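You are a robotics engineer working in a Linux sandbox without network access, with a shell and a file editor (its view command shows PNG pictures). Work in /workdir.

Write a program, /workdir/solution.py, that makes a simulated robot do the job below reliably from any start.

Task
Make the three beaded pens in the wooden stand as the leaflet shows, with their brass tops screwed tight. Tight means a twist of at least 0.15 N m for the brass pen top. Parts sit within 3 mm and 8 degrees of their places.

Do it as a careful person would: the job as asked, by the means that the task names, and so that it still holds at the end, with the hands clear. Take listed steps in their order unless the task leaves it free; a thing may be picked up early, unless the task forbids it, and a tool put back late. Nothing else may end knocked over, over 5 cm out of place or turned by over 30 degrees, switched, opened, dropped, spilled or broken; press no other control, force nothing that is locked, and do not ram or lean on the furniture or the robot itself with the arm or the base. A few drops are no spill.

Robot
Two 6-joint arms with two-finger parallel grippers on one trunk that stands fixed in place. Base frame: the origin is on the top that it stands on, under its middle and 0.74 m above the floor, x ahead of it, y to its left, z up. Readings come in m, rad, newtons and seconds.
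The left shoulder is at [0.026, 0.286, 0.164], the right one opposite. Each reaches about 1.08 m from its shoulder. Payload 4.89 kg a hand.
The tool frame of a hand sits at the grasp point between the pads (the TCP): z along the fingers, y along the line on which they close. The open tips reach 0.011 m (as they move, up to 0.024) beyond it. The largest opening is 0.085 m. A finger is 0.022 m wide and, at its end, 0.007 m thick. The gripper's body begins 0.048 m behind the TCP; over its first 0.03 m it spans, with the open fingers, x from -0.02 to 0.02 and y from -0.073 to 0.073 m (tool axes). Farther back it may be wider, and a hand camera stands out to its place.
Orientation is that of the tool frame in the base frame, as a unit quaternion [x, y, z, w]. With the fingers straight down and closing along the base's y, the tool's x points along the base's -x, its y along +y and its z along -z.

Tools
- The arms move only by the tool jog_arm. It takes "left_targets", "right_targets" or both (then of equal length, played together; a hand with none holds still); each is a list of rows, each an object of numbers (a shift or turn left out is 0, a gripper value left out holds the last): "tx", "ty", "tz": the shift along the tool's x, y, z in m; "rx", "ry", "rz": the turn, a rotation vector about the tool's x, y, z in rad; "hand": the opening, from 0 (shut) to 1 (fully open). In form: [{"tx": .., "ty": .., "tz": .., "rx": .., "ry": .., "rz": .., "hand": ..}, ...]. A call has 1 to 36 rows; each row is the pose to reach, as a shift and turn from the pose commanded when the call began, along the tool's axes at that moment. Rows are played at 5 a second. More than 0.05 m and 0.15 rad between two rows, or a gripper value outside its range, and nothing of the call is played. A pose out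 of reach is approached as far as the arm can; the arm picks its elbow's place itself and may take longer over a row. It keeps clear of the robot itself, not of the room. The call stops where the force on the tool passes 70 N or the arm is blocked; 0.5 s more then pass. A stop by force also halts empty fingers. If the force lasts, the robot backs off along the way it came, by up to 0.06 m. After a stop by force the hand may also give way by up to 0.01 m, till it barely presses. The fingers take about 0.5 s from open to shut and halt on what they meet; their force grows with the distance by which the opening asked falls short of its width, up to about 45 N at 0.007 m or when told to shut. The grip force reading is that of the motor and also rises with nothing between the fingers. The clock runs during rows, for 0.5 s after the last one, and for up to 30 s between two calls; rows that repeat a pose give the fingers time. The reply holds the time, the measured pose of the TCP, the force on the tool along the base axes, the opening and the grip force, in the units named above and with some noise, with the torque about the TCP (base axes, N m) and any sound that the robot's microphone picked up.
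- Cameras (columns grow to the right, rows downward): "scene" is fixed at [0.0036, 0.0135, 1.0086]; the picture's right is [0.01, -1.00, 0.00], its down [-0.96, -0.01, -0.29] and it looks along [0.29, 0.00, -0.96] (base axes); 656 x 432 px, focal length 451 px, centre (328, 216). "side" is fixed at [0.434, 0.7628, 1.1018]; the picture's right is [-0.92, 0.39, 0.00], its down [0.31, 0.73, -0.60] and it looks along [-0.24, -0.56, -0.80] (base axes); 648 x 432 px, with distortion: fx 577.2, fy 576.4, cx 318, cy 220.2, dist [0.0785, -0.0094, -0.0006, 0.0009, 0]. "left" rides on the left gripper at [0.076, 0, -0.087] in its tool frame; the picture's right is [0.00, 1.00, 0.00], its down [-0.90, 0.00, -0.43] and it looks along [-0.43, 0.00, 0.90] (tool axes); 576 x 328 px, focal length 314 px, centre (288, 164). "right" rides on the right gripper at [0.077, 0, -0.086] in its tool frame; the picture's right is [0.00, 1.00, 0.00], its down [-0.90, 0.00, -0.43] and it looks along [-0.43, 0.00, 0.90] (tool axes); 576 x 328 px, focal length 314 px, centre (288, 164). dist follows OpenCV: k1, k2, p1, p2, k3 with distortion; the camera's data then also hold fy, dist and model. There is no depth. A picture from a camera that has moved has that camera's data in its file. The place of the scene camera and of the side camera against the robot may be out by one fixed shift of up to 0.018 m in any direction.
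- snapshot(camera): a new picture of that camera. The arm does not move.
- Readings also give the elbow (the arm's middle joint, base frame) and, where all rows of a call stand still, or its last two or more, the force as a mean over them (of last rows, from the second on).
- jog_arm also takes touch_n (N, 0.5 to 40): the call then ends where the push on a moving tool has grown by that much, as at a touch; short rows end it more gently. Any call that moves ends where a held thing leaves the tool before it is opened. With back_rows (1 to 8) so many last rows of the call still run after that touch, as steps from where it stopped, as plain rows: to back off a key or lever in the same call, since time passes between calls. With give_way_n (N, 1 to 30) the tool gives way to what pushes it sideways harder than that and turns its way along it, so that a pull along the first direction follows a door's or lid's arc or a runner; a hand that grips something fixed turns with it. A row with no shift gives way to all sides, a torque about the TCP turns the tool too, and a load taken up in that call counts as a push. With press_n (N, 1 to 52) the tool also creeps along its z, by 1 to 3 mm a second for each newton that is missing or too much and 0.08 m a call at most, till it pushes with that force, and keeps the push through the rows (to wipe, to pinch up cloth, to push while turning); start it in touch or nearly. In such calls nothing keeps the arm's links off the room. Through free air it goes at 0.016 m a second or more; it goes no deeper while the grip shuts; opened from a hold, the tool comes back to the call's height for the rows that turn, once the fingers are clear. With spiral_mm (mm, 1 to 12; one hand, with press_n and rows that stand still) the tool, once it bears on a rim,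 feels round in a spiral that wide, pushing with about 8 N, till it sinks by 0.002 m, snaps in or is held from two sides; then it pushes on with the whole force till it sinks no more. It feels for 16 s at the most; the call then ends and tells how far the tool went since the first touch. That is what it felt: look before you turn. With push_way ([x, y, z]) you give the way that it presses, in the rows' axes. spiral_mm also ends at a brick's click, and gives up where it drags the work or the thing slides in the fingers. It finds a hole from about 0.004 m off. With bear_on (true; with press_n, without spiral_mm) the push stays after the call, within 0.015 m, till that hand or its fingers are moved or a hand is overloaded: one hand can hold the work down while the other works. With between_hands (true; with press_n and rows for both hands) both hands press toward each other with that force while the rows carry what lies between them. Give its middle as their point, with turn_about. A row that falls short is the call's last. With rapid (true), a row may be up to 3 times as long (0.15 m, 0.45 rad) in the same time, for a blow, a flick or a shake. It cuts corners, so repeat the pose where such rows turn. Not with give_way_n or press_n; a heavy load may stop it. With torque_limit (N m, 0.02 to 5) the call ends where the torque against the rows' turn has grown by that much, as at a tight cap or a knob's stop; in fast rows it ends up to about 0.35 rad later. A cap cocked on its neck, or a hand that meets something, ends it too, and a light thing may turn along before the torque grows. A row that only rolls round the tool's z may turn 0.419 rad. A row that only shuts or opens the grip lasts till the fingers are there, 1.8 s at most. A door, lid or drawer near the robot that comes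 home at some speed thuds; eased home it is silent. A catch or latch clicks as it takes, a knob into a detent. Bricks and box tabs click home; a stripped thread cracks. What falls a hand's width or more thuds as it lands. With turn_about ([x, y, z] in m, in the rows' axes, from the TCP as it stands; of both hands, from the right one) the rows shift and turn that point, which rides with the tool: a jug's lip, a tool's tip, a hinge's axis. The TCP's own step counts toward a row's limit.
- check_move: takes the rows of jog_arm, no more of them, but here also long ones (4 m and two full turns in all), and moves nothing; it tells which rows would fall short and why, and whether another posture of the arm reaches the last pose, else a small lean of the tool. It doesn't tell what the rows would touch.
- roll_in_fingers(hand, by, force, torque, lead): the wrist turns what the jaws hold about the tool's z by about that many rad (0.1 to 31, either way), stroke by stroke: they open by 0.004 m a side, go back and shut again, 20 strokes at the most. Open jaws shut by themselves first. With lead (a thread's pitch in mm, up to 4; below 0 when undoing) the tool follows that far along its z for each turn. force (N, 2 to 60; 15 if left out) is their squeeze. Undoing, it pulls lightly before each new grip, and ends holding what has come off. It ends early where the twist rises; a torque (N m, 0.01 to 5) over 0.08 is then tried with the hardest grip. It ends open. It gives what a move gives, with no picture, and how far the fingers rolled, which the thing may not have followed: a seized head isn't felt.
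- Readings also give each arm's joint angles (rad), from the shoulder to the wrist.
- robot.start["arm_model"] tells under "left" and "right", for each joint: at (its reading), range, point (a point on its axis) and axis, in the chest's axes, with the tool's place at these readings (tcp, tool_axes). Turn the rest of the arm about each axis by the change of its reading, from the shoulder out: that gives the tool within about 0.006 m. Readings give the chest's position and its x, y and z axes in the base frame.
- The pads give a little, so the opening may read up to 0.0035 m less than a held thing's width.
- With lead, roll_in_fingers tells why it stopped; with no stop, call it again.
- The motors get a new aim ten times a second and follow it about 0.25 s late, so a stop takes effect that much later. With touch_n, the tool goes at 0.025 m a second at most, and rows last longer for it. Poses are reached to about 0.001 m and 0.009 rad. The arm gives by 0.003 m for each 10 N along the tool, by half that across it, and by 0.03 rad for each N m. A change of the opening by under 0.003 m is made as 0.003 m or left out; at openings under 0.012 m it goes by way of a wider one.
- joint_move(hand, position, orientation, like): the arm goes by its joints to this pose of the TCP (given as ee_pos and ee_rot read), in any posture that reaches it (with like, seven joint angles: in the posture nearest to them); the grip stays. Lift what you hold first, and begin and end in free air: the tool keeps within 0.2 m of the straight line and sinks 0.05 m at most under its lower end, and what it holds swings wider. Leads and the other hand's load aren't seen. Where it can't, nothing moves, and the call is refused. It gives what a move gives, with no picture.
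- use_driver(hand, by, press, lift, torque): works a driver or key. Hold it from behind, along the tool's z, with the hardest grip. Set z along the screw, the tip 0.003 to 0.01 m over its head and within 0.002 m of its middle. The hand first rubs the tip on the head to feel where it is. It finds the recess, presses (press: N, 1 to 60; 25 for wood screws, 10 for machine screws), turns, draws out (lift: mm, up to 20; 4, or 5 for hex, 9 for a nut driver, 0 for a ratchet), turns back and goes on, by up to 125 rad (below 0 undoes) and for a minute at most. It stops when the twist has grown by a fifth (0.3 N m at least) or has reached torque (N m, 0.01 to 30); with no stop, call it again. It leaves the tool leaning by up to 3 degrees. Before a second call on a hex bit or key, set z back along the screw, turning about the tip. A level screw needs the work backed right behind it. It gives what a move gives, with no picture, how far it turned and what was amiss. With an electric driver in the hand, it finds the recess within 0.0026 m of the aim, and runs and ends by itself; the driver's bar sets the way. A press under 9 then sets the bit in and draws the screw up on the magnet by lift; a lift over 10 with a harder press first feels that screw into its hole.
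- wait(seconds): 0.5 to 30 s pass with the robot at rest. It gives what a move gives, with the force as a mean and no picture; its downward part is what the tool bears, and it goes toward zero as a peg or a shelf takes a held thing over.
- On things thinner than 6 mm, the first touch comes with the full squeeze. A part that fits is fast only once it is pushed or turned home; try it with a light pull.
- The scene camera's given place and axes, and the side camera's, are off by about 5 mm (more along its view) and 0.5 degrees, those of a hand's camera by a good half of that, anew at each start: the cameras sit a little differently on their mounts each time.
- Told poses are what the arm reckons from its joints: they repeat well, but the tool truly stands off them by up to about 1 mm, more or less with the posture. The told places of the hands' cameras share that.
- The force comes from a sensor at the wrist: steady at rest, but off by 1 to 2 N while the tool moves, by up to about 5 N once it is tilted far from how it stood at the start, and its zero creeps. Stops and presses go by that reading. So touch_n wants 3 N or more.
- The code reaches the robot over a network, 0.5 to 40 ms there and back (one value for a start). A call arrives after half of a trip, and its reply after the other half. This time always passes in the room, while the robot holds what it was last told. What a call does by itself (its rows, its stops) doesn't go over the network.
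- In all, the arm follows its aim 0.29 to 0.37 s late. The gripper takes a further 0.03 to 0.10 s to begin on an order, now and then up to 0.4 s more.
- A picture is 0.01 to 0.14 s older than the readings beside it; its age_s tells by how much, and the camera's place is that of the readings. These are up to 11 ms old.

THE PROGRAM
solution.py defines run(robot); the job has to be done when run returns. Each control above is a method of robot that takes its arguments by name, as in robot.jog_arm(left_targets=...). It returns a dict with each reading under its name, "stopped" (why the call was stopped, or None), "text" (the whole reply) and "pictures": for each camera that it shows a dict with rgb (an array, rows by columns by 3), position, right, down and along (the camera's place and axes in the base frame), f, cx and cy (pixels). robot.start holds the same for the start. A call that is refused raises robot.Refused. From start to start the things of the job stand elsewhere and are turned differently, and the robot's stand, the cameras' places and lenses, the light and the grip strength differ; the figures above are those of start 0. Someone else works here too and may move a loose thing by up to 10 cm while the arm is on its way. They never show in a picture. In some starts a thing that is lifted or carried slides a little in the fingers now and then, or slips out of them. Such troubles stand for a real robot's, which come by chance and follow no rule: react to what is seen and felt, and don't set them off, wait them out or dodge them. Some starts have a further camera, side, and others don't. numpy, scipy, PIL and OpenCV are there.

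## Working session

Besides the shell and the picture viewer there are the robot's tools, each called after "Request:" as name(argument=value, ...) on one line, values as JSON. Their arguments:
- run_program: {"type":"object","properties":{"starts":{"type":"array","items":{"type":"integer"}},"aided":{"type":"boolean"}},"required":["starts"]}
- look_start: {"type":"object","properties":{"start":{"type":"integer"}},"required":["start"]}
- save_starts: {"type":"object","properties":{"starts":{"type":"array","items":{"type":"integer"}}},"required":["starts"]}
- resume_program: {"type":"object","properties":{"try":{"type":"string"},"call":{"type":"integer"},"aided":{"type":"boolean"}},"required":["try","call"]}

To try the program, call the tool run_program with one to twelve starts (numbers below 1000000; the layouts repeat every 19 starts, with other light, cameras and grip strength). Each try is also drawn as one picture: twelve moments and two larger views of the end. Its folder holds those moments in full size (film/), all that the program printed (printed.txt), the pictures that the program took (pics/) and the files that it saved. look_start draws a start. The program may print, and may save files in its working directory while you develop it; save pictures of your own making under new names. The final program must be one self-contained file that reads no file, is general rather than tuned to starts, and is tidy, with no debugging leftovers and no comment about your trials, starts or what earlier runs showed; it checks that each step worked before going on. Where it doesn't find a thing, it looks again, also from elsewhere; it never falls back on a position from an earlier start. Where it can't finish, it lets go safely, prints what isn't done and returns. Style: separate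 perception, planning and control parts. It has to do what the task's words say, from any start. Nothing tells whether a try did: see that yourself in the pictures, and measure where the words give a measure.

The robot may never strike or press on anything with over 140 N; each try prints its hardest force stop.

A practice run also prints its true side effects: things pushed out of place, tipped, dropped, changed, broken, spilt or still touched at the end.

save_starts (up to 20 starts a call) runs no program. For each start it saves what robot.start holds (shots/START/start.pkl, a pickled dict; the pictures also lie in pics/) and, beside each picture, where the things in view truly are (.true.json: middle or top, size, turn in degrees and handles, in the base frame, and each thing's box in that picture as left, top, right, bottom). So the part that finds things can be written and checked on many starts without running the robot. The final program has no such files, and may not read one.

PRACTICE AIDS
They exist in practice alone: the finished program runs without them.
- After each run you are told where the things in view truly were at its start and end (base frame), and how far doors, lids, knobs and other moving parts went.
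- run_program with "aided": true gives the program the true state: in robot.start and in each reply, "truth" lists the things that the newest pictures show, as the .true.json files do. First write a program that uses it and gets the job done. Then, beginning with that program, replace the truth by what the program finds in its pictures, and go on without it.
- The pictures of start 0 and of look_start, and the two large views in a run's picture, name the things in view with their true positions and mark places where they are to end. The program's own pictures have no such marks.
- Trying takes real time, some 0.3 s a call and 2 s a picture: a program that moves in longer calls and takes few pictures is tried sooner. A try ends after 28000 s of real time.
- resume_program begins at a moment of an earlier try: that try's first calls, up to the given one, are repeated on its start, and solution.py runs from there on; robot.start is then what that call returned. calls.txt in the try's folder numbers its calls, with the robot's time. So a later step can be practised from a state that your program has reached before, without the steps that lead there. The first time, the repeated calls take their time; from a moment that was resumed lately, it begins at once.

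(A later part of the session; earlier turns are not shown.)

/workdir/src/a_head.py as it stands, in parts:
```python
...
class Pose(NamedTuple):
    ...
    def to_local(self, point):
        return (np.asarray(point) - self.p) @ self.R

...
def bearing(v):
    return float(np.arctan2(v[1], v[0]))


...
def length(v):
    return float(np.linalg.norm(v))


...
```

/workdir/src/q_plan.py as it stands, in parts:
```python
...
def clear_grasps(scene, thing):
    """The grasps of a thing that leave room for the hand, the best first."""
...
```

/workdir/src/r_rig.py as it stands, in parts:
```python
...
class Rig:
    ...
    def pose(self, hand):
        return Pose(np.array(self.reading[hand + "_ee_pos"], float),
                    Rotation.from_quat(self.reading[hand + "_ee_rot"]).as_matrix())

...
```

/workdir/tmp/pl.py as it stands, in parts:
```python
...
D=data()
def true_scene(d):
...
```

```bash
cd /workdir && cat src/p_arm.py src/q_path.py src/r_rig.py
```

```text
# =============================================================================
# Planning: the robot's shape
# =============================================================================

MAX_OPENING = 0.0853
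PAD_HALF_WIDTH = 0.011


def tip_reach(opening):
    """How far the finger tips stand beyond the TCP; they swing forward as they shut."""
    swing = 0.037 - (MAX_OPENING - opening) / 2
    return np.sqrt(0.0575 ** 2 - swing ** 2) - 0.033


def ball_row(a, b, radius, count):
    """Balls (x, y, z, radius) spread evenly from a to b."""
    return np.column_stack([np.linspace(a, b, count), np.full(count, radius)])


def hand_balls(opening):
    """Balls that cover the gripper and its camera, in the tool frame."""
    gap, tip = opening / 2, tip_reach(opening)
    knuckle = np.array([0.056 + 0.14 * gap, -0.058 - 0.6 * gap])
    heel = np.array([gap + 0.022, tip - 0.044])
    finger = []
    for z in (0.0035, 0.009, 0.016, 0.024, 0.032):
        finger.append(ball_row([-0.008, gap + 0.0035, tip - z], [0.008, gap + 0.0035, tip - z], 0.004, 4))
    for z in (0.011, 0.019, 0.028):
        finger.append(ball_row([-0.006, gap + 0.008, tip - z], [0.006, gap + 0.008, tip - z], 0.006, 2))
    for x in (-0.009, 0.009):
        finger.append(ball_row([x, *heel], [x, *knuckle], 0.011, 5))
        finger.append(ball_row([x, gap + 0.012, tip - 0.043], [x, 0.020, -0.062], 0.011, 3))
    finger = np.vstack(finger)
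    return np.vstack([
        finger, finger * [1, -1, 1, 1],
        ball_row([0, -0.026, -0.076], [0, 0.026, -0.076], 0.024, 3),
        ball_row([0, 0, -0.115], [0, 0, -0.295], 0.044, 7),
        ball_row([-0.040, 0, -0.092], [-0.040, 0, -0.102], 0.026, 2),
        ball_row([0.046, 0, -0.114], [0.062, 0, -0.106], 0.010, 2),
        [[0.082, 0, -0.095, 0.024]]])


class Arm:
    """Kinematics of one arm in its working posture: elbow up, wrist reaching forward."""
    FOOT_BALLS = 4

    def __init__(self, hand, start):
        model = start["arm_model"][hand]
        points = np.array(model["point"]) + start["chest position"]
        across = np.array(model["axis"][1])
        self.side = 1.0 if hand == "left" else -1.0
        self.base = points[0]
        self.limits = np.array(model["range"])[[0, 1, 3, 4, 5, 6]]
        self.insets = -self.side * (points - self.base) @ across
        flat = points - np.outer(points @ across, across)
        self.upper, self.fore = length(flat[3] - flat[1]), length(flat[4] - flat[3])
        self.wrist = length(flat[6, :2] - flat[5, :2])
        self.tool = points[5, 2] - model["tcp"][2] - start["chest position"][2]

    def _plane(self, swing):
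        """The forward and leftward directions of the plane in which the arm bends."""
        h, zero = -self.side * swing, np.zeros_like(swing)
        return (np.stack([np.cos(h), np.sin(h), zero], -1),
                np.stack([-np.sin(h), np.cos(h), zero], -1))

    def joints(self, poses):
        """Joint angles for each pose; NaN where it is out of reach."""
        P, R = np.array([q.p for q in poses]), np.array([q.R for q in poses])
        x, z = R[:, :, 0], R[:, :, 2]
        centre = P - self.tool * z - self.base
        with np.errstate(invalid="ignore", divide="ignore"):
            swing = (-self.side * np.arctan2(centre[:, 1], centre[:, 0])
                     - np.arcsin(self.insets[5] / np.hypot(centre[:, 0], centre[:, 1])))
            forward, left = self._plane(swing)
            axis = unit(np.cross(z, left))
            end = centre - self.wrist * axis
            out, high = (end * forward).sum(1), end[:, 2]
            elbow = np.arccos((out ** 2 + high ** 2 - self.upper ** 2 - self.fore ** 2)
                              / (2 * self.upper * self.fore))
        shoulder = np.arctan2(out, high) - np.arctan2(
            self.fore * np.sin(elbow), self.upper + self.fore * np.cos(elbow))
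        nod = shoulder + elbow - np.arctan2(-axis[:, 2], (axis * forward).sum(1))
        lean = np.arccos(np.clip(-self.side * (z * left).sum(1), -1, 1))
        roll = -self.side * np.arctan2((np.cross(axis, -x) * z).sum(1), -(axis * x).sum(1))
        return np.stack([swing, shoulder, elbow, nod, lean, roll], 1)

    def slack(self, q):
        """The least distance of any joint from its end; negative where out of reach."""
        room = np.minimum(q - self.limits[:, 0], self.limits[:, 1] - q).min(1)
        return np.nan_to_num(room, nan=-1.0)

    def _chain(self, q):
        forward, left = self._plane(q[:, 0])

        def along(angle):
            return np.sin(angle)[:, None] * forward + np.cos(angle)[:, None] * UP

        elbow = self.base + self.upper * along(q[:, 1])
        end = elbow + self.fore * along(q[:, 1] + q[:, 2])
        return -self.side * left, elbow, end, along(q[:, 1] + q[:, 2] - q[:, 3] + np.pi / 2)

    def poses(self, q):
        inward, _, end, axis = self._chain(q)
        z = (np.cos(q[:, 4:5]) * inward
             + np.sin(q[:, 4:5]) * self.side * np.cross(axis, inward))
        roll = -self.side * q[:, 5:6]
        x = -np.cos(roll) * axis - np.sin(roll) * np.cross(z, axis)
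        P = end + self.insets[5] * inward + self.wrist * axis + self.tool * z
        return [Pose(p, R) for p, R in zip(P, np.stack([x, np.cross(z, x), z], -1))]

    def link_balls(self, q):
        """Balls that cover the links: (foot to upper arm, elbow to wrist), per posture."""
        inward, elbow, end, axis = self._chain(q)
        base = np.broadcast_to(self.base, elbow.shape)
        shoulder, wrist = self.insets[1] * inward, end + self.insets[5] * inward

        def cover(*links):
            return np.concatenate([
                np.concatenate([np.linspace(a, b, n, axis=1), np.full((len(q), n, 1), r)], 2)
                for a, b, r, n in links], 1)

        return (cover((base - 0.14 * UP, base + 0.02 * UP, 0.072, self.FOOT_BALLS),
                      (base + 0.06 * inward, base + 0.15 * inward, 0.068, 3),
                      (base + shoulder, elbow + shoulder, 0.060, 10)),
                cover((elbow + shoulder, elbow, 0.066, 3),
                      (elbow, end, 0.048, 11),
                      (end - 0.025 * inward, wrist, 0.046, 5),
                      (wrist - 0.025 * axis, wrist + self.wrist * axis, 0.046, 4)))


# =============================================================================
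# Planning: clear paths
# =============================================================================

@dataclass
class Obstacles:
    """Boxes (pose, half sizes) and rods (end, end, radius) on the table top."""
    boxes: list = field(default_factory=list)
    rods: list = field(default_factory=list)

    def gaps(self, balls):
        """For each ball, its distance to the nearest obstacle."""
        centres = balls[..., :3]
        gap = np.full(centres.shape[:-1], np.inf)
        for pose, half in self.boxes:
            beyond = np.abs(pose.to_local(centres)) - half
            outside = np.linalg.norm(np.maximum(beyond, 0), axis=-1)
            gap = np.minimum(gap, outside + np.minimum(beyond.max(-1), 0))
        for a, b, radius in self.rods:
            rel, span = centres - a, np.subtract(b, a)
            share = np.clip(rel @ span / max(span @ span, 1e-12), 0, 1)
            gap = np.minimum(gap, np.linalg.norm(rel - share[..., None] * span, axis=-1) - radius)
        return gap - balls[..., 3]


TRUNK = Obstacles(
    boxes=[(Pose(np.array([-0.02, 0.0, 0.095]), np.eye(3)), np.array([0.10, 0.028, 0.02]))],
    rods=[((0.0, 0.0, 0.0), (0.0, 0.0, 0.04), 0.052), ((0.0, 0.0, 0.1), (-0.22, 0.0, 1.0), 0.026)])


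class HandState(NamedTuple):
    """What a hand is like: where, how far open, and balls that cover its load (tool frame)."""
    pose: Pose
    opening: float
    load: np.ndarray = np.empty((0, 4))


def ball_gaps(a, b):
    """Per posture, the least gap between two sets of balls."""
    square = ((a[..., :3] ** 2).sum(-1)[:, :, None] + (b[..., :3] ** 2).sum(-1)[:, None, :]
              - 2 * a[..., :3] @ b[..., :3].transpose(0, 2, 1))
    return (np.sqrt(np.maximum(square, 0)) - a[:, :, None, 3] - b[:, None, :, 3]).min((1, 2))


def carried(balls, poses):
    """Tool-frame balls at each of the poses."""
    P, R = np.array([q.p for q in poses]), np.array([q.R for q in poses])
    centres = P[:, None] + balls[:, :3] @ R.transpose(0, 2, 1)
    return np.concatenate([centres, np.broadcast_to(balls[:, 3:], centres.shape[:2] + (1,))], 2)


def line(a, b, step=0.015, twist=0.1):
    """Poses on the straight way from a to b, both included."""
    vector = turn_between(a.R, b.R)
    count = int(max(length(b.p - a.p) / step, length(vector) / twist)) + 2
    return [Pose(a.p + s * (b.p - a.p), a.R @ turn(s * vector)) for s in np.linspace(0, 1, count)]


class Room:
    """The free room of one arm, given the obstacles and where the other arm stands."""
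    TRAVEL_HEIGHTS = (0.0, 0.09, 0.15, 0.21, 0.27, 0.33, 0.40, 0.48)
    TRAVEL_MARGIN = 0.014
    ROBOT_MARGIN = 0.008
    JOINT_MARGIN = 0.04

    def __init__(self, arms, hand, state, partner, obstacles):
        self.arm, self.obstacles = arms[hand], obstacles
        self.hand = np.vstack([hand_balls(state.opening), state.load])
        mate = arms[other(hand)]
        mate_hand = np.vstack([hand_balls(partner.opening), partner.load])
        self.mate = np.concatenate([*mate.link_balls(mate.joints([partner.pose])),
                                    carried(mate_hand, [partner.pose])], 1)

    def gaps(self, poses):
        """Per pose: the gap to the things on the table, and the gap within the robot.

        The second is negative where the pose is out of the joints' reach.
        """
        q = self.arm.joints(poses)
        inner, outer = self.arm.link_balls(np.nan_to_num(q))
        hand = carried(self.hand, poses)
        whole = np.concatenate([hand, outer, inner[:, Arm.FOOT_BALLS:]], 1)
        things = np.minimum(self.obstacles.gaps(whole).min(1), (outer[..., 2] - outer[..., 3]).min(1))
        robot = np.min([
            ball_gaps(np.concatenate([hand, outer[:, -6:]], 1), inner),
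            ball_gaps(hand[:, self.hand[:, 2] > -0.2], outer[:, 3:13]),
            ball_gaps(whole, self.mate), TRUNK.gaps(whole).min(1)], axis=0)
        return things, np.where(self.arm.slack(q) > self.JOINT_MARGIN, robot, -1.0)

    def clearance(self, poses):
        """The least gap to the things along a path; -1 where the arm cannot follow it."""
        things, robot = self.gaps(poses)
        jump = np.abs(np.diff(self.arm.joints(poses), axis=0)).max(initial=0)
        return float(things.min()) if robot.min() > self.ROBOT_MARGIN and jump < 1 else -1.0

    def _swing(self, a, b):
        """The way from a to b with every joint turning evenly."""
        qa, qb = self.arm.joints([a, b])
        if self.arm.slack(np.array([qa, qb])).min() < 0:
            return None
        count = int(np.abs((qb - qa) * [3, 3, 3, 1, 1, 1]).max() / 0.1) + 2
        return self.arm.poses(np.linspace(qa, qb, count))

    def _passable(self, leg):
        """Whether a leg keeps the margins, or at least all the room that its ends have."""
        things, robot = self.gaps(leg)
        return (things.min() >= min(self.TRAVEL_MARGIN, things[0] - 0.001, things[-1] - 0.001)
                and robot[1:].min() >= min(self.ROBOT_MARGIN, max(robot[0] - 0.001, -0.02)))

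    def routes(self, start, goal):
        """Ways from start to goal as lists of legs (up, across, down), the lowest first."""
        tried = set()
        for height in self.TRAVEL_HEIGHTS:
            za, zb = max(start.p[2], height), max(goal.p[2], height)
            if (za, zb) in tried:
                continue
            tried.add((za, zb))
            a, b = start.at_height(za), goal.at_height(zb)
            across = self._swing(a, b)
            if across is None or not self._passable(across):
                continue
            rise = [line(start, a)] if za > start.p[2] else []
            sink = [line(b, goal)] if zb > goal.p[2] else []
            if all(self._passable(leg) for leg in rise + sink):
                yield rise + [across] + sink


def timed(leg, step, twist):
    """The poses of a leg at the rows' beat: at most step and twist a row, eased at both ends."""
    cost = np.cumsum([0] + [max(length(b.p - a.p) / step, length(turn_between(a.R, b.R)) / twist, 1e-6)
                            for a, b in zip(leg, leg[1:])])
    rows = np.arange(int(cost[-1]) + 3)
    speed = np.minimum(1, np.minimum(rows + 1, rows[::-1] + 0.4) / 2.2)
    marks = np.cumsum(speed) / speed.sum() * cost[-1]
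    poses = []
    for at in np.interp(marks, cost, np.arange(len(leg))):
        k = min(int(at), len(leg) - 2)
        a, b, s = leg[k], leg[k + 1], at - k
        poses.append(Pose(a.p + s * (b.p - a.p), a.R @ turn(s * turn_between(a.R, b.R))))
    return poses


# =============================================================================
# Control: the robot's calls
# =============================================================================

def as_rows(start, poses):
    """Poses as rows of jog_arm: shifts and turns from start, along its axes."""
    rows, last = [], np.zeros(3)
    for pose in poses:
        vector = turn_between(start.R, pose.R)
        if length(vector - last) > np.pi:
            vector = vector * (1 - 2 * np.pi / length(vector))
        last = vector
        values = map(float, [*start.to_local(pose.p), *vector])
        rows.append(dict(zip(("tx", "ty", "tz", "rx", "ry", "rz"), values)))
    return rows


class Rig:
    """The robot, with its latest readings."""
    MAX_ROWS = 36

    def __init__(self, robot):
        self.robot, self.reading = robot, robot.start
        self.arms = {hand: Arm(hand, robot.start) for hand in HANDS}
        self.loads = {hand: np.empty((0, 4)) for hand in HANDS}

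    def pose(self, hand):
        return Pose(np.array(self.reading[hand + "_ee_pos"], float),
                    Rotation.from_quat(self.reading[hand + "_ee_rot"]).as_matrix())

    def opening(self, hand):
        return self.reading[hand + "_opening"]

    def force(self, hand):
        return np.array(self.reading[hand + "_contact_force"])

    def torque(self, hand):
        return np.array(self.reading[hand + "_torque"])

    def state(self, hand):
        return HandState(self.pose(hand), self.opening(hand), self.loads[hand])

    def jog(self, hand, rows, **options):
        """Play rows; returns why the call stopped early, or None."""
        try:
            self.reading = self.robot.jog_arm(**{hand + "_targets": rows}, **options)
        except self.robot.Refused as refusal:
            raise Trouble(f"the {hand} arm refused a move: {refusal}") from refusal
        return self.reading["stopped"]

    def play(self, hand, poses, opening=None, **options):
        """Move through poses, one a row; returns why the move stopped early, or None."""
        calls = -(-len(poses) // self.MAX_ROWS)
        for part in np.array_split(np.arange(len(poses)), calls):
            rows = as_rows(self.pose(hand), [poses[i] for i in part])
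            if opening is not None:
                rows[0]["hand"] = min(opening / MAX_OPENING, 1.0)
            stopped = self.jog(hand, rows, **options)
            if stopped:
                return stopped
        return None

    def follow(self, hand, legs, step=0.04, twist=0.13, **options):
        poses = [pose for leg in legs for pose in timed(leg, step, twist)]
        return self.play(hand, poses + poses[-1:], **options)

    def slide(self, hand, goal, step=0.02, **options):
        """Go straight to goal."""
        return self.follow(hand, [line(self.pose(hand), goal)], step, **options)

    def grip(self, hand, opening):
        self.jog(hand, [{"hand": min(opening / MAX_OPENING, 1.0)}])
        return self.opening(hand)

    def agrees(self, hand, poses):
        """Whether the robot itself finds that the arm can pass through these poses."""
        picks = np.unique(np.linspace(0, len(poses) - 1, self.MAX_ROWS).astype(int))
        rows = as_rows(self.pose(hand), [poses[i] for i in picks])
        try:
            return "fall short" not in self.robot.check_move(**{hand + "_targets": rows})["text"]
        except self.robot.Refused:
            return False

    def picture(self, hand):
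        return self.robot.snapshot(camera=hand)["pictures"][hand]
```

```bash
cd /workdir && cat src/q_plan.py && cat dev/rec.py dev/rp.py dev/lib.py && cat tmp/pl.py
```

```text
# =============================================================================
# Planning: grasps, looks and placings
# =============================================================================

YAWS = np.arange(24) * np.pi / 12
PEN_GRIP = 0.049
PEN_CLEAR = 0.21


def obstacles_of(scene, skip=(), ground=True):
    """What is in the way. skip lists things, and numbers of stacks, that the hand is to touch."""
    if scene.leaflet is None:
        return Obstacles(boxes=[(Pose(np.array([0.6, 0, 0]), np.eye(3)), np.array([0.45, 1.0, 0.275]))])
    found = Obstacles(boxes=[
        (scene.leaflet.carry(LEAFLET_SHEET).moved([0.012, 0, 0]), LEAFLET_HALF + [0.016, 0.008, 0.006]),
        (scene.leaflet.moved([WALL_BEHIND_LEAFLET + 0.5, 0, 0]), np.array([0.5, 2.0, 2.0]))])
    if ground:
        found.boxes.append((ORIGIN.moved(-0.5 * UP), np.array([2.0, 2.0, 0.5])))
    if scene.stand is not None:
        found.boxes.append((scene.stand, STAND_HALF + [0.001, 0.001, 0.022]))
    for board in scene.boards:
        if ground or not any(isinstance(thing, Thing) and scene.floor(thing.pose.p) > 0 for thing in skip):
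            found.boxes.append((board.pose, BOARD_HALF + [0.0005, 0.0005, 0.004]))
        for peg in board.pose.to_base(board.pegs):
            found.rods += [(peg, peg + (COLLAR_HEIGHT - 0.003) * UP, 0.0045), (peg, peg + PIN_HEIGHT * UP, 0.0015)]
        for holder in board.pose.to_base(board.holders):
            found.rods.append((holder, holder + (HOLDER_HEIGHT - 0.005) * UP, 0.0115))
    for thing in scene.loose:
        if thing not in skip:
            ends = (PEN_POINT, PEN_END) if thing.kind.shape is BARREL else (0, 0)
            found.rods.append((*thing.pose.to_base(np.outer(ends, UP)), thing.kind.shape.radius + 0.0015))
    for index, stack in enumerate(scene.stacks):
        if stack and index not in skip:
            foot = scene.socket(index) * [1, 1, 0] + SEATED_PEN_HEIGHT * UP
            found.rods += [(foot, foot + (PEN_END + 0.007 * (BRASS_TOP in stack)) * UP, 0.009)]
            if len(stack) > 1:
                found.rods += [(foot + (PEN_SHOULDER + 0.01) * UP, foot + stack_height(stack[1:4]) * UP, 0.015)]
    return found


def load_balls(held):
    """Balls that cover a held thing, whose pose is given in the tool frame."""
    if held is None:
        return np.empty((0, 4))
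    if held.kind.shape is BARREL:
        return ball_row(*held.pose.to_base(np.outer((PEN_POINT + 0.004, PEN_END), UP)), 0.006, 16)
    return np.array([[*held.pose.p, held.kind.shape.radius + 0.002]])


def parks(side):
    """Places for an idle hand, from the usual one to those farther out of the way."""
    return [Pose(np.array([x, y * side, z]), attitude(yaw * side))
            for x, y, z, yaw in ((0.34, 0.42, 0.36, 0.0), (0.20, 0.56, 0.40, 1.0), (0.46, 0.34, 0.42, 0.0))]


def survey_poses(side, round_):
    """Poses from which a hand's camera covers its half of the table; each round looks from elsewhere."""
    stations = (
        ((0.31, 0.38, 0.32, 1.57), (0.31, 0.20, 0.32, 1.57), (0.31, 0.02, 0.32, 1.57)),
        ((0.34, 0.45, 0.33, 0.0), (0.34, 0.27, 0.33, 0.0), (0.34, 0.08, 0.33, 0.0),
         (0.26, 0.10, 0.33, -2.6), (0.30, 0.42, 0.33, -1.57)),
        ((0.44, 0.50, 0.36, 1.0), (0.40, 0.34, 0.33, -2.2), (0.36, 0.16, 0.33, -1.0),
         (0.22, 0.14, 0.30, 0.8), (0.33, 0.48, 0.30, 2.4)))
    return [Pose(np.array([x, y * side, z]), attitude(yaw * side))
            for x, y, z, yaw in stations[round_ % len(stations)]]


class Grasp(NamedTuple):
    """A tool pose that takes a thing, the opening to come with, and the way back from it to start from."""
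    pose: Pose
    opening: float
    back: np.ndarray
    cost: float


def tool_at(centre, R, offset, beyond, width):
    """The tool pose with a part's centre between the pads: off their middle, and before their tips."""
    return Pose(centre - R @ [offset, 0, tip_reach(width) - beyond], R)


def upright_grasps(thing):
    shape, axis = thing.kind.shape, thing.pose.R[:, 2]
    lean = leaning(axis)
    if shape is BARREL:
        for yaw in YAWS:
            yield Grasp(Pose(thing.pose.to_base(PEN_GRIP * UP), lean @ attitude(yaw)), 0.026, 0.085 * axis, 0.0)
        return
    yaws = bearing(thing.pose.R[:, 0]) + YAWS[::4] if shape.sides == 6 else YAWS
    for yaw, pitch, offset, beyond in itertools.product(
            yaws, (0, 0.3, -0.3), (0, 0.003, -0.003, 0.0055, -0.0055), (0.0065, 0.005, 0.0032)):
        pose = tool_at(thing.pose.p, lean @ attitude(yaw, pitch), offset, beyond, shape.width)
        cost = 6 * abs(pitch) + 200 * abs(offset) + 200 * (0.0065 - beyond)
        yield Grasp(pose, shape.width + 0.008, 0.04 * axis, cost)
        yield Grasp(pose, shape.width + 0.0045, 0.04 * axis, cost + 0.5)


def set_down_pitch(held):
    """The pitch at which a held part is best set down to stand, and what that costs.

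    A part that is upside down cannot be righted at once; it is laid on its side.
    """
    shape, options = held.kind.shape, []
    pad = np.array([[x, 0, tip_reach(shape.width)] for x in (-PAD_HALF_WIDTH, PAD_HALF_WIDTH)])
    for pitch in np.radians(np.arange(-45, 46, 5)):
        R = attitude(0, pitch)
        tilt = angle_between(R @ held.pose.R[:, 2], UP)
        if len(shape.open_ends) == 2:
            tilt = min(tilt, np.pi - tilt)
        lowest = (R @ held.pose.p)[2] - shape.reach(R @ held.pose.R, -UP)
        drop = max(lowest - (pad @ R.T)[:, 2].min() + 0.0005, 0)
        stands, lies = (tilt / 0.2) ** 2, 25 + (max(tilt - 1.75, 0) / 0.15) ** 2
        options.append((min(stands, lies) + (drop / 0.003) ** 2, pitch))
    cost, pitch = min(options)
    return pitch, cost


def righting_grasps(thing):
    """Grasps of a part that does not stand, from which a swing of the wrist sets it up."""
    shape, axis = thing.kind.shape, thing.pose.R[:, 2]
    yaws = bearing(axis) + np.array([0, np.pi]) if np.sin(thing.tilt) > 0.25 else YAWS[::2]
    for yaw, pitch, offset, beyond in itertools.product(
            yaws, np.radians(np.arange(-45, 46, 9)), (0, 0.003, -0.003, 0.006, -0.006), (0.005, 0.0035)):
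        pose = tool_at(thing.pose.p, attitude(yaw, pitch), offset, beyond, shape.width)
        _, cost = set_down_pitch(Thing(thing.kind, pose.inverse().carry(thing.pose)))
        yield Grasp(pose, shape.width + 0.008, 0.04 * UP, 0.3 * cost + 60 * abs(offset) + 200 * (0.005 - beyond))


def clear_grasps(scene, thing):
    """The grasps of a thing that leave room for the hand, the best first."""
    grasps = list(upright_grasps(thing) if thing.upright else righting_grasps(thing))
    everything, beside = (obstacles_of(scene, [thing], ground) for ground in (True, False))
    kept = []
    for opening in {grasp.opening for grasp in grasps}:
        group = [grasp for grasp in grasps if grasp.opening == opening]
        shut = hand_balls(thing.kind.shape.width)
        balls = carried(np.vstack([hand_balls(opening), shut[shut[:, 2] > 0.01]]), [grasp.pose for grasp in group])
        for grasp, hard, soft in zip(group, everything.gaps(balls).min(1), beside.gaps(balls).min(1)):
            if hard > 0.0004:
                crowding = 2 * np.exp(-soft / 0.002) + 0.5 * np.exp(-soft / 0.012)
                kept.append(grasp._replace(cost=grasp.cost + crowding))
    return sorted(kept, key=lambda grasp: grasp.cost)


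def look_poses(room, place, near):
    """Tool poses that show a place from close by, the nearest and best first."""
    options = [(10 * rise + 12 * ahead + 0.1 * abs(wrap(yaw - bearing(-near.R[:, 0]))),
                Pose(place + rise * UP + ahead * heading(yaw), attitude(yaw)))
               for rise in (0.052, 0.09, 0.14, 0.2) for ahead in (0.0, 0.04) for yaw in YAWS]
    things, robot = room.gaps([pose for _, pose in options])
    return [pose for (_, pose), a, b in sorted(zip(options, things, robot), key=lambda option: option[0][0])
            if a > 0.012 and b > Room.ROBOT_MARGIN]


def aligned(held, place, axis, yaw):
    """The tool pose that puts a held thing's middle at a place, with its axis along axis."""
    R = leaning(axis) @ attitude(yaw) @ leaning(-UP, held.pose.R[:, 2])
    return Pose(place - R @ held.pose.p, R)


def placing_yaws(room, held, place, rise, near):
    """The yaws at which a held thing can be brought straight down to a place, the best first."""
    rated = []
    for yaw in YAWS:
        pose = aligned(held, place, UP, yaw)
        gap = room.clearance(line(pose, pose.moved(rise * UP), 0.025))
        if gap > 0.003:
            rated.append((np.exp(-gap / 0.006) + 0.05 * abs(wrap(yaw - bearing(-near.R[:, 0]))), yaw))
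    return [yaw for _, yaw in sorted(rated)]


def free_spots(scene, near):
    """Open places on the table within easy reach, the nearest first."""
    spots = np.array(list(itertools.product(np.arange(0.22, 0.46, 0.02), np.arange(-0.42, 0.43, 0.02), [0.008], [0])))
    spots = spots[obstacles_of(scene, ground=False).gaps(spots) > 0.04, :3] * [1, 1, 0]
    return sorted(spots, key=lambda spot: length(spot - near))


class Teamwork(NamedTuple):
    """One hand's hold on a pen's barrel, and the yaws between which the other can turn its top."""
    holder: str
    hold: Pose
    yaws: tuple


HOLD_HEIGHT, HOLD_OPENING, HOLD_RUN_UP = 0.064, 0.028, 0.05
SCREW_OPENING = TOP.width + 0.009


def screw_pose(centre, axis, yaw):
    return tool_at(centre, leaning(axis) @ attitude(yaw), 0.0, 0.0065, TOP.width)


def turning_range(room, centre, axis):
    """The widest run of yaws, high to low, through which a hand can turn a top."""
    yaws = np.arange(-2 * np.pi, 2 * np.pi, np.pi / 12)
    poses = [screw_pose(centre, axis, yaw) for yaw in yaws[:24]]
    things, robot = room.gaps(poses + [pose.moved(0.04 * UP) for pose in poses])
    free = np.tile(((things > 0.004) & (robot > Room.ROBOT_MARGIN)).reshape(2, -1).all(0), 2)
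    roll = np.tile(room.arm.joints(poses)[:, 5], 2)
    best, first = (0.0, 0.0), 0
    for k in range(len(yaws)):
        if not free[k]:
            first = k + 1
        elif k and abs(roll[k] - roll[k - 1]) > 1:
            first = k
        elif k > first and yaws[k] - yaws[first] > best[0] - best[1]:
            best = (yaws[k], yaws[first])
    return best


def teamworks(arms, scene, index):
    """Ways to hold the pen in a socket and to turn its top, the best first."""
    socket, obstacles = scene.socket(index), obstacles_of(scene, [index])
    barrel, top = (np.array([*socket[:2], z]) for z in (HOLD_HEIGHT, SEATED_PEN_HEIGHT + PEN_END + 0.005))
    rated = []
    for holder, pitch, yaw in itertools.product(HANDS, np.radians([55, 48, 62]), YAWS):
        turner = other(holder)
        hold = tool_at(barrel, attitude(yaw, pitch), 0.0, 0.0105, BARREL.width)
        away = HandState(parks(arms[turner].side)[0], SCREW_OPENING)
        room = Room(arms, holder, HandState(hold, HOLD_OPENING), away, obstacles)
        gap = room.clearance(line(hold, hold.moved(-HOLD_RUN_UP * hold.R[:, 2]), 0.025))
        if gap < 0.002:
            continue
        high, low = turning_range(Room(arms, turner, away, HandState(hold, BARREL.width), obstacles), top, UP)
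        if high - low > 1.2:
            cost = 4 / (high - low) + 2 * np.exp(-gap / 0.004) + 2 * abs(pitch - np.radians(55))
            rated.append((cost, Teamwork(holder, hold, (high, low))))
    return [teamwork for _, teamwork in sorted(rated, key=lambda option: option[0])]




# ---- dev recorder ----
import pickle as _pk, time as _tm, traceback as _tb
_L=open('log.txt','w')
def log(*a):
    print(*a,file=_L); _L.flush()
class _Rec:
    def __init__(s,r):
        s._r=r; s.Refused=r.Refused; s.start=dict(r.start); s.f=open('rec.pkl','wb'); s.n=0; s.truth=None
        s._save('start',{},s.start)
    def _save(s,name,kw,rep):
        d=dict(rep)
        if d.get('truth'): s.truth=d['truth']
        d['pictures']={c:{**p,'rgb':cv2.imencode('.png',p['rgb'])[1]} for c,p in rep.get('pictures',{}).items() if name!='start'}
        _pk.dump((name,kw,d),s.f); s.f.flush()
    def __getattr__(s,name):
        fn=getattr(s._r,name)
        def call(**kw):
            s.n+=1
            try: rep=fn(**kw)
            except s.Refused as e:
                _pk.dump((name,kw,str(e)),s.f); log('REFUSED',name,e); raise
            s._save(name,kw,rep); return rep
        return call
import pickle,cv2,numpy as np
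def records(run):
    out=[]
    with open(run+'/rec.pkl','rb') as f:
        while True:
            try: out.append(pickle.load(f))
            except EOFError: return out
def pic(rep):
    c,p=next(iter(rep['pictures'].items()))
    return c,{**p,'rgb':cv2.imdecode(p['rgb'],1)}
def shots(run):
    out=[]
    for i,(n,kw,rep) in enumerate(records(run)):
        if n=='snapshot':
            c,p=pic(rep); out.append((i,c,p,rep))
    return out
import glob,sys,os
sys.path.insert(0,os.path.dirname(__file__))
exec(compile(''.join(open(f).read() for f in sorted(glob.glob('/workdir/src/*.py'))),'lib','exec'))
from data import data,records,pic
from mont import mont
def mkview(v,lens=None): return View(v['pic'],Pose(v['p'],v['R']),v['opening'],lens or Lens())
def draw(view,traces,pose,centre,half=35,z=5,gamma=0.7,label=''):
    c=np.round(view.project(centre)).astype(int); o=c-half
    im=np.pad(view.picture['rgb'],((400,400),(400,400),(0,0)))[o[1]+400:o[1]+400+2*half,o[0]+400:o[0]+400+2*half]
    im=cv2.resize((255*(im/255.)**gamma).astype(np.uint8),None,fx=z,fy=z,interpolation=cv2.INTER_CUBIC)
    for t in traces:
        if t.view is not view: continue
        for u in view.project(pose.to_base(t.points)): cv2.circle(im,tuple(((u-o+.5)*z).astype(int)),1,(0,255,0),-1)
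    cv2.putText(im,label,(2,12),0,0.42,(255,255,0),1)
    return im
def kind_of(name):
    name=name.strip('+')
    if 'top' in name: return BRASS_TOP
    c,f,_=name.split()
    return pen('navy' if c=='blue' else c) if f=='beadable' else bead(c,f)
import pickle
def lenses(d):
    if 'L' not in d:
        key=repr(d['start']['left_ee_pos'])
        try: C=pickle.load(open('/workdir/tmp/lenses.pkl','rb'))
        except OSError: C={}
        if key not in C:
            C[key]={}
            for h in HANDS:
                vs=[v for v in d['views'] if v['hand']==h and v['kind']=='survey']
                l=calibrate([v['pic'] for v in vs],told_lens(vs[0]['pic'],Pose(vs[0]['p'],vs[0]['R'])))
                C[key][h]=(tuple(l.mount),l.cast)
            pickle.dump(C,open('/workdir/tmp/lenses.pkl','wb'))
        d['L']={h:Lens(Pose(*m),c) for h,(m,c) in C[key].items()}
    return d['L']
def views_of(d,kind=None,hand=None):
    out=[]
    for v in d['views']:
        if kind in (None,v['kind']) and hand in (None,v['hand']):
            V=mkview(v,lenses(d)[v['hand']]); V.raw=v; out.append(V)
    return out
def edgepts(t,pose,reach=2):
    uv=t.view.project(pose.to_base(t.points)); o,c,s=find_edges(t,uv,reach)
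    return (uv+o[:,None]*t.normals)[c>0.2]
def hulldist(V,pose,pts,E):
    h=cv2.convexHull(V.project(pose.to_base(pts)).astype(np.float32),returnPoints=False)[:,0]
    uv=V.project(pose.to_base(pts))[h]; s=np.roll(uv,-1,0)-uv; ok=np.linalg.norm(s,axis=1)>1e-6
    n=unit(s[ok])[:,::-1]*[1,-1]
    return (E@n.T-(uv[ok]*n).sum(1)).max(1)
def ortho(V,pose,xr,yr,res=0.00025,grid=0.01,gamma=.8):
    xs=np.arange(*xr,res); ys=np.arange(*yr,res)[::-1]
    P=pose.to_base(np.stack([*np.meshgrid(xs,ys),np.zeros((len(ys),len(xs)))],-1))
    im=(255*(cv2.remap(V.picture['rgb'],V.project(P).astype(np.float32),None,cv2.INTER_CUBIC)/255.)**gamma).astype(np.uint8)
    if grid:
        for x in np.arange(np.ceil(xr[0]/grid)*grid,xr[1],grid):
            i=int(round((x-xr[0])/res)); im[::4,min(i,im.shape[1]-1)]=(0,0,255); cv2.putText(im,'%d'%round(x*1000),(i+1,10),0,0.35,(0,0,255))
        for y in np.arange(np.ceil(yr[0]/grid)*grid,yr[1],grid):
            i=len(ys)-1-int(round((y-yr[0])/res)); im[max(i,0),::4]=(0,0,255); cv2.putText(im,'%d'%round(y*1000),(1,i-1),0,0.35,(0,0,255))
    return im
def survey_views(d):
    vs=views_of(d,'survey'); arms={h:Arm(h,d['start']) for h in HANDS}
    for V in vs:
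        r=V.raw['reading']
        for h in HANDS:
            P=Pose(np.array(r[h+'_ee_pos']),Rotation.from_quat(r[h+'_ee_rot']).as_matrix())
            V.hide_balls(arms[h].link_balls(arms[h].joints([P]))[0][0])
    return vs
import sys,time; sys.path.insert(0,'dev')
from lib import *
np.set_printoptions(suppress=True,precision=1,linewidth=170)
D=data()
def true_scene(d):
    import os
    f='tmp/scene%s.pkl'%d['k']
    if not os.path.exists(f):
        sc=Scene(); sc.take_in(survey_views(d))
        pickle.dump((tuple(sc.leaflet),tuple(sc.stand),[(tuple(b.pose),b.pegs,b.holders) for b in sc.boards]),open(f,'wb'))
    l,s,bs=pickle.load(open(f,'rb')); sc=Scene(); sc.leaflet=Pose(*l); sc.stand=Pose(*s); sc.boards=[Board(Pose(*p),a,b) for p,a,b in bs]
    for n,t in d['T'].items():
        if 'stand' in n: continue
        K=kind_of(n); c=np.array(t['centre']); tilt=t['tilt'] if K is BRASS_TOP else min(t['tilt'],180-t['tilt'])
        if K.shape is BARREL: c[2]=.052
        th=Thing(K,Pose(c,turn_z(np.radians(t['yaw']+90))@turn([0,np.radians(tilt),0]))); sc.settle(th); sc.loose.append(th)
    return sc
if __name__=='__main__':
  for k in sorted(D):
    d=D[k]; d['k']=k; sc=true_scene(d); arms={h:Arm(h,d['start']) for h in HANDS}; s='%2d '%k; t0=time.time()
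    order=[(i,RECIPE[i][0]) for i in range(3)]+[(i,RECIPE[i][1][l]) for l in range(3) for i in range(3)]+[(i,BRASS_TOP) for i in range(3)]
    for i,K in order:
        th=[t for t in sc.loose if t.kind==K][0]; G=clear_grasps(sc,th); best=(99,'--')
        for h in HANDS:
          for j,pk in enumerate(parks(arms[other(h)].side)):
            for g in G:
                if g.cost+j*.3>=best[0]: break
                room=Room(arms,h,HandState(g.pose,g.opening),HandState(pk,.03),obstacles_of(sc,[th]))
                if room.clearance(line(g.pose,g.pose.moved(g.back)))>.0003: best=(g.cost+j*.3,h[0]+str(j),g,h,room); break
        s+='%s%s%.1f'%(best[1],'' if th.upright else '*',best[0])
        sc.loose.remove(th)
        if len(best)>2 and th.upright:
            _,_,g,h,room=best; held=Thing(K,g.pose.inverse().carry(th.pose))
            z=.052 if K.shape is BARREL else .052+stack_height(sc.stacks[i][1:])+K.shape.half
            room=Room(arms,h,HandState(g.pose,K.shape.width+.007),HandState(parks(arms[other(h)].side)[0],.03),obstacles_of(sc,[i]))
            n=len(placing_yaws(room,held,sc.socket(i)*[1,1,0]+z*UP,.08,g.pose))
            if n<6: s+='(%d)'%n
        s+=' '; sc.stacks[i].append(K)
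    for i in range(3):
        T=teamworks(arms,sc,i); s+='| %d'%len(T)+(' %s %.1f'%(T[0].holder[0],T[0].yaws[0]-T[0].yaws[1]) if T else '')
    print(s,'t%.0f'%(time.time()-t0),flush=True)
```

```bash
cd /workdir
cat > tmp/pl2.py <<'E'
import sys; sys.path.insert(0,'tmp'); sys.path.insert(0,'dev')
from pl import *
for k in (3,7):
    d=D[k]; d['k']=k; sc=true_scene(d)
    th=[t for t in sc.loose if 'purple' in t.kind.name][0]
    print(k,th.pose.p*1000,np.degrees(bearing(th.pose.R[:,0])),th.tilt)
    for b in sc.boards: print(' board local',b.pose.to_local(th.pose.p)*1000,np.degrees(bearing(b.pose.R[:,0])))
    print(' stand',sc.stand.to_local(th.pose.p)*1000, ' leaflet',sc.leaflet.to_local(th.pose.p)*1000)
    print(' near',[(t.kind.name,round(1000*length(t.pose.p-th.pose.p))) for t in sc.loose if length(t.pose.p-th.pose.p)<.07])
    print(len(clear_grasps(sc,th)))
E
python3 tmp/pl2.py; ls; ls runs 2>/dev/null | tail; cat dev/data.py | head -50
```

```text
3 [167. 329.   7.] 48.00000000000001 0.0
 board local [-132.4  568.7    7. ] 0.011459447668097252
 board local [-133.1   49.5    7. ] -0.04568053989777718
 stand [-285.5 -164.5    7. ]  leaflet [-285.8  302.6    7. ]
 near [('purple faceted bead', 0)]
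216
7 [402. 384.   7.] 62.0 0.0
 board local [ 52.5 625.6   7. ] -0.04963302307851501
 board local [ 53.  104.1   7. ] -0.018520700984775162
 stand [ 372.3 -150.9    7. ]  leaflet [-105.9  389.2    7. ]
 near [('purple faceted bead', 0)]
0
dev
pics
runs
shots
solution.py
src
start0
tmp
015_start8
016_start10
016_start11
016_start12
016_start13
016_start14
016_start15
016_start17
016_start18
016_start9
"""cache of the perception data: per start, list of views + truth"""
import sys,glob,pickle,os,re
sys.path.insert(0,os.path.dirname(__file__))
from rp import *
from scipy.spatial.transform import Rotation
def build():
    D={}
    for run in sorted(glob.glob('runs/01[456]_start*')):
        k=int(run.split('start')[1]); r=records(run)
        close={int(m[1]):m[2] for m in re.finditer(r'CLOSE (\d+) (.*)',open(run+'/log.txt').read())}
        T={}
        for x in r[0][2]['truth']:
            n=x['name']
            while n in T: n+='+'
            T[n]=x
        views=[]; last=r[0][2]
        for i,(n,kw,rep) in enumerate(r):
            if n=='jog_arm': last=rep
            if n=='snapshot':
                c,p=pic(rep)
                kind='close' if i in close else ('leaflet' if len(views)==3 else 'survey')
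                views.append(dict(hand=c,pic=p,kind=kind,name=close.get(i),p=np.array(last[c+'_ee_pos']),R=Rotation.from_quat(last[c+'_ee_rot']).as_matrix(),opening=last[c+'_opening'],reading={k:v for k,v in last.items() if k not in('truth','pictures','text')}))
        D[k]=dict(T=T,views=views,start={k:v for k,v in r[0][2].items()})
    pickle.dump(D,open('tmp/data.pkl','wb'))
def data(): return pickle.load(open('/workdir/tmp/data.pkl','rb'))
if __name__=='__main__': build()
```

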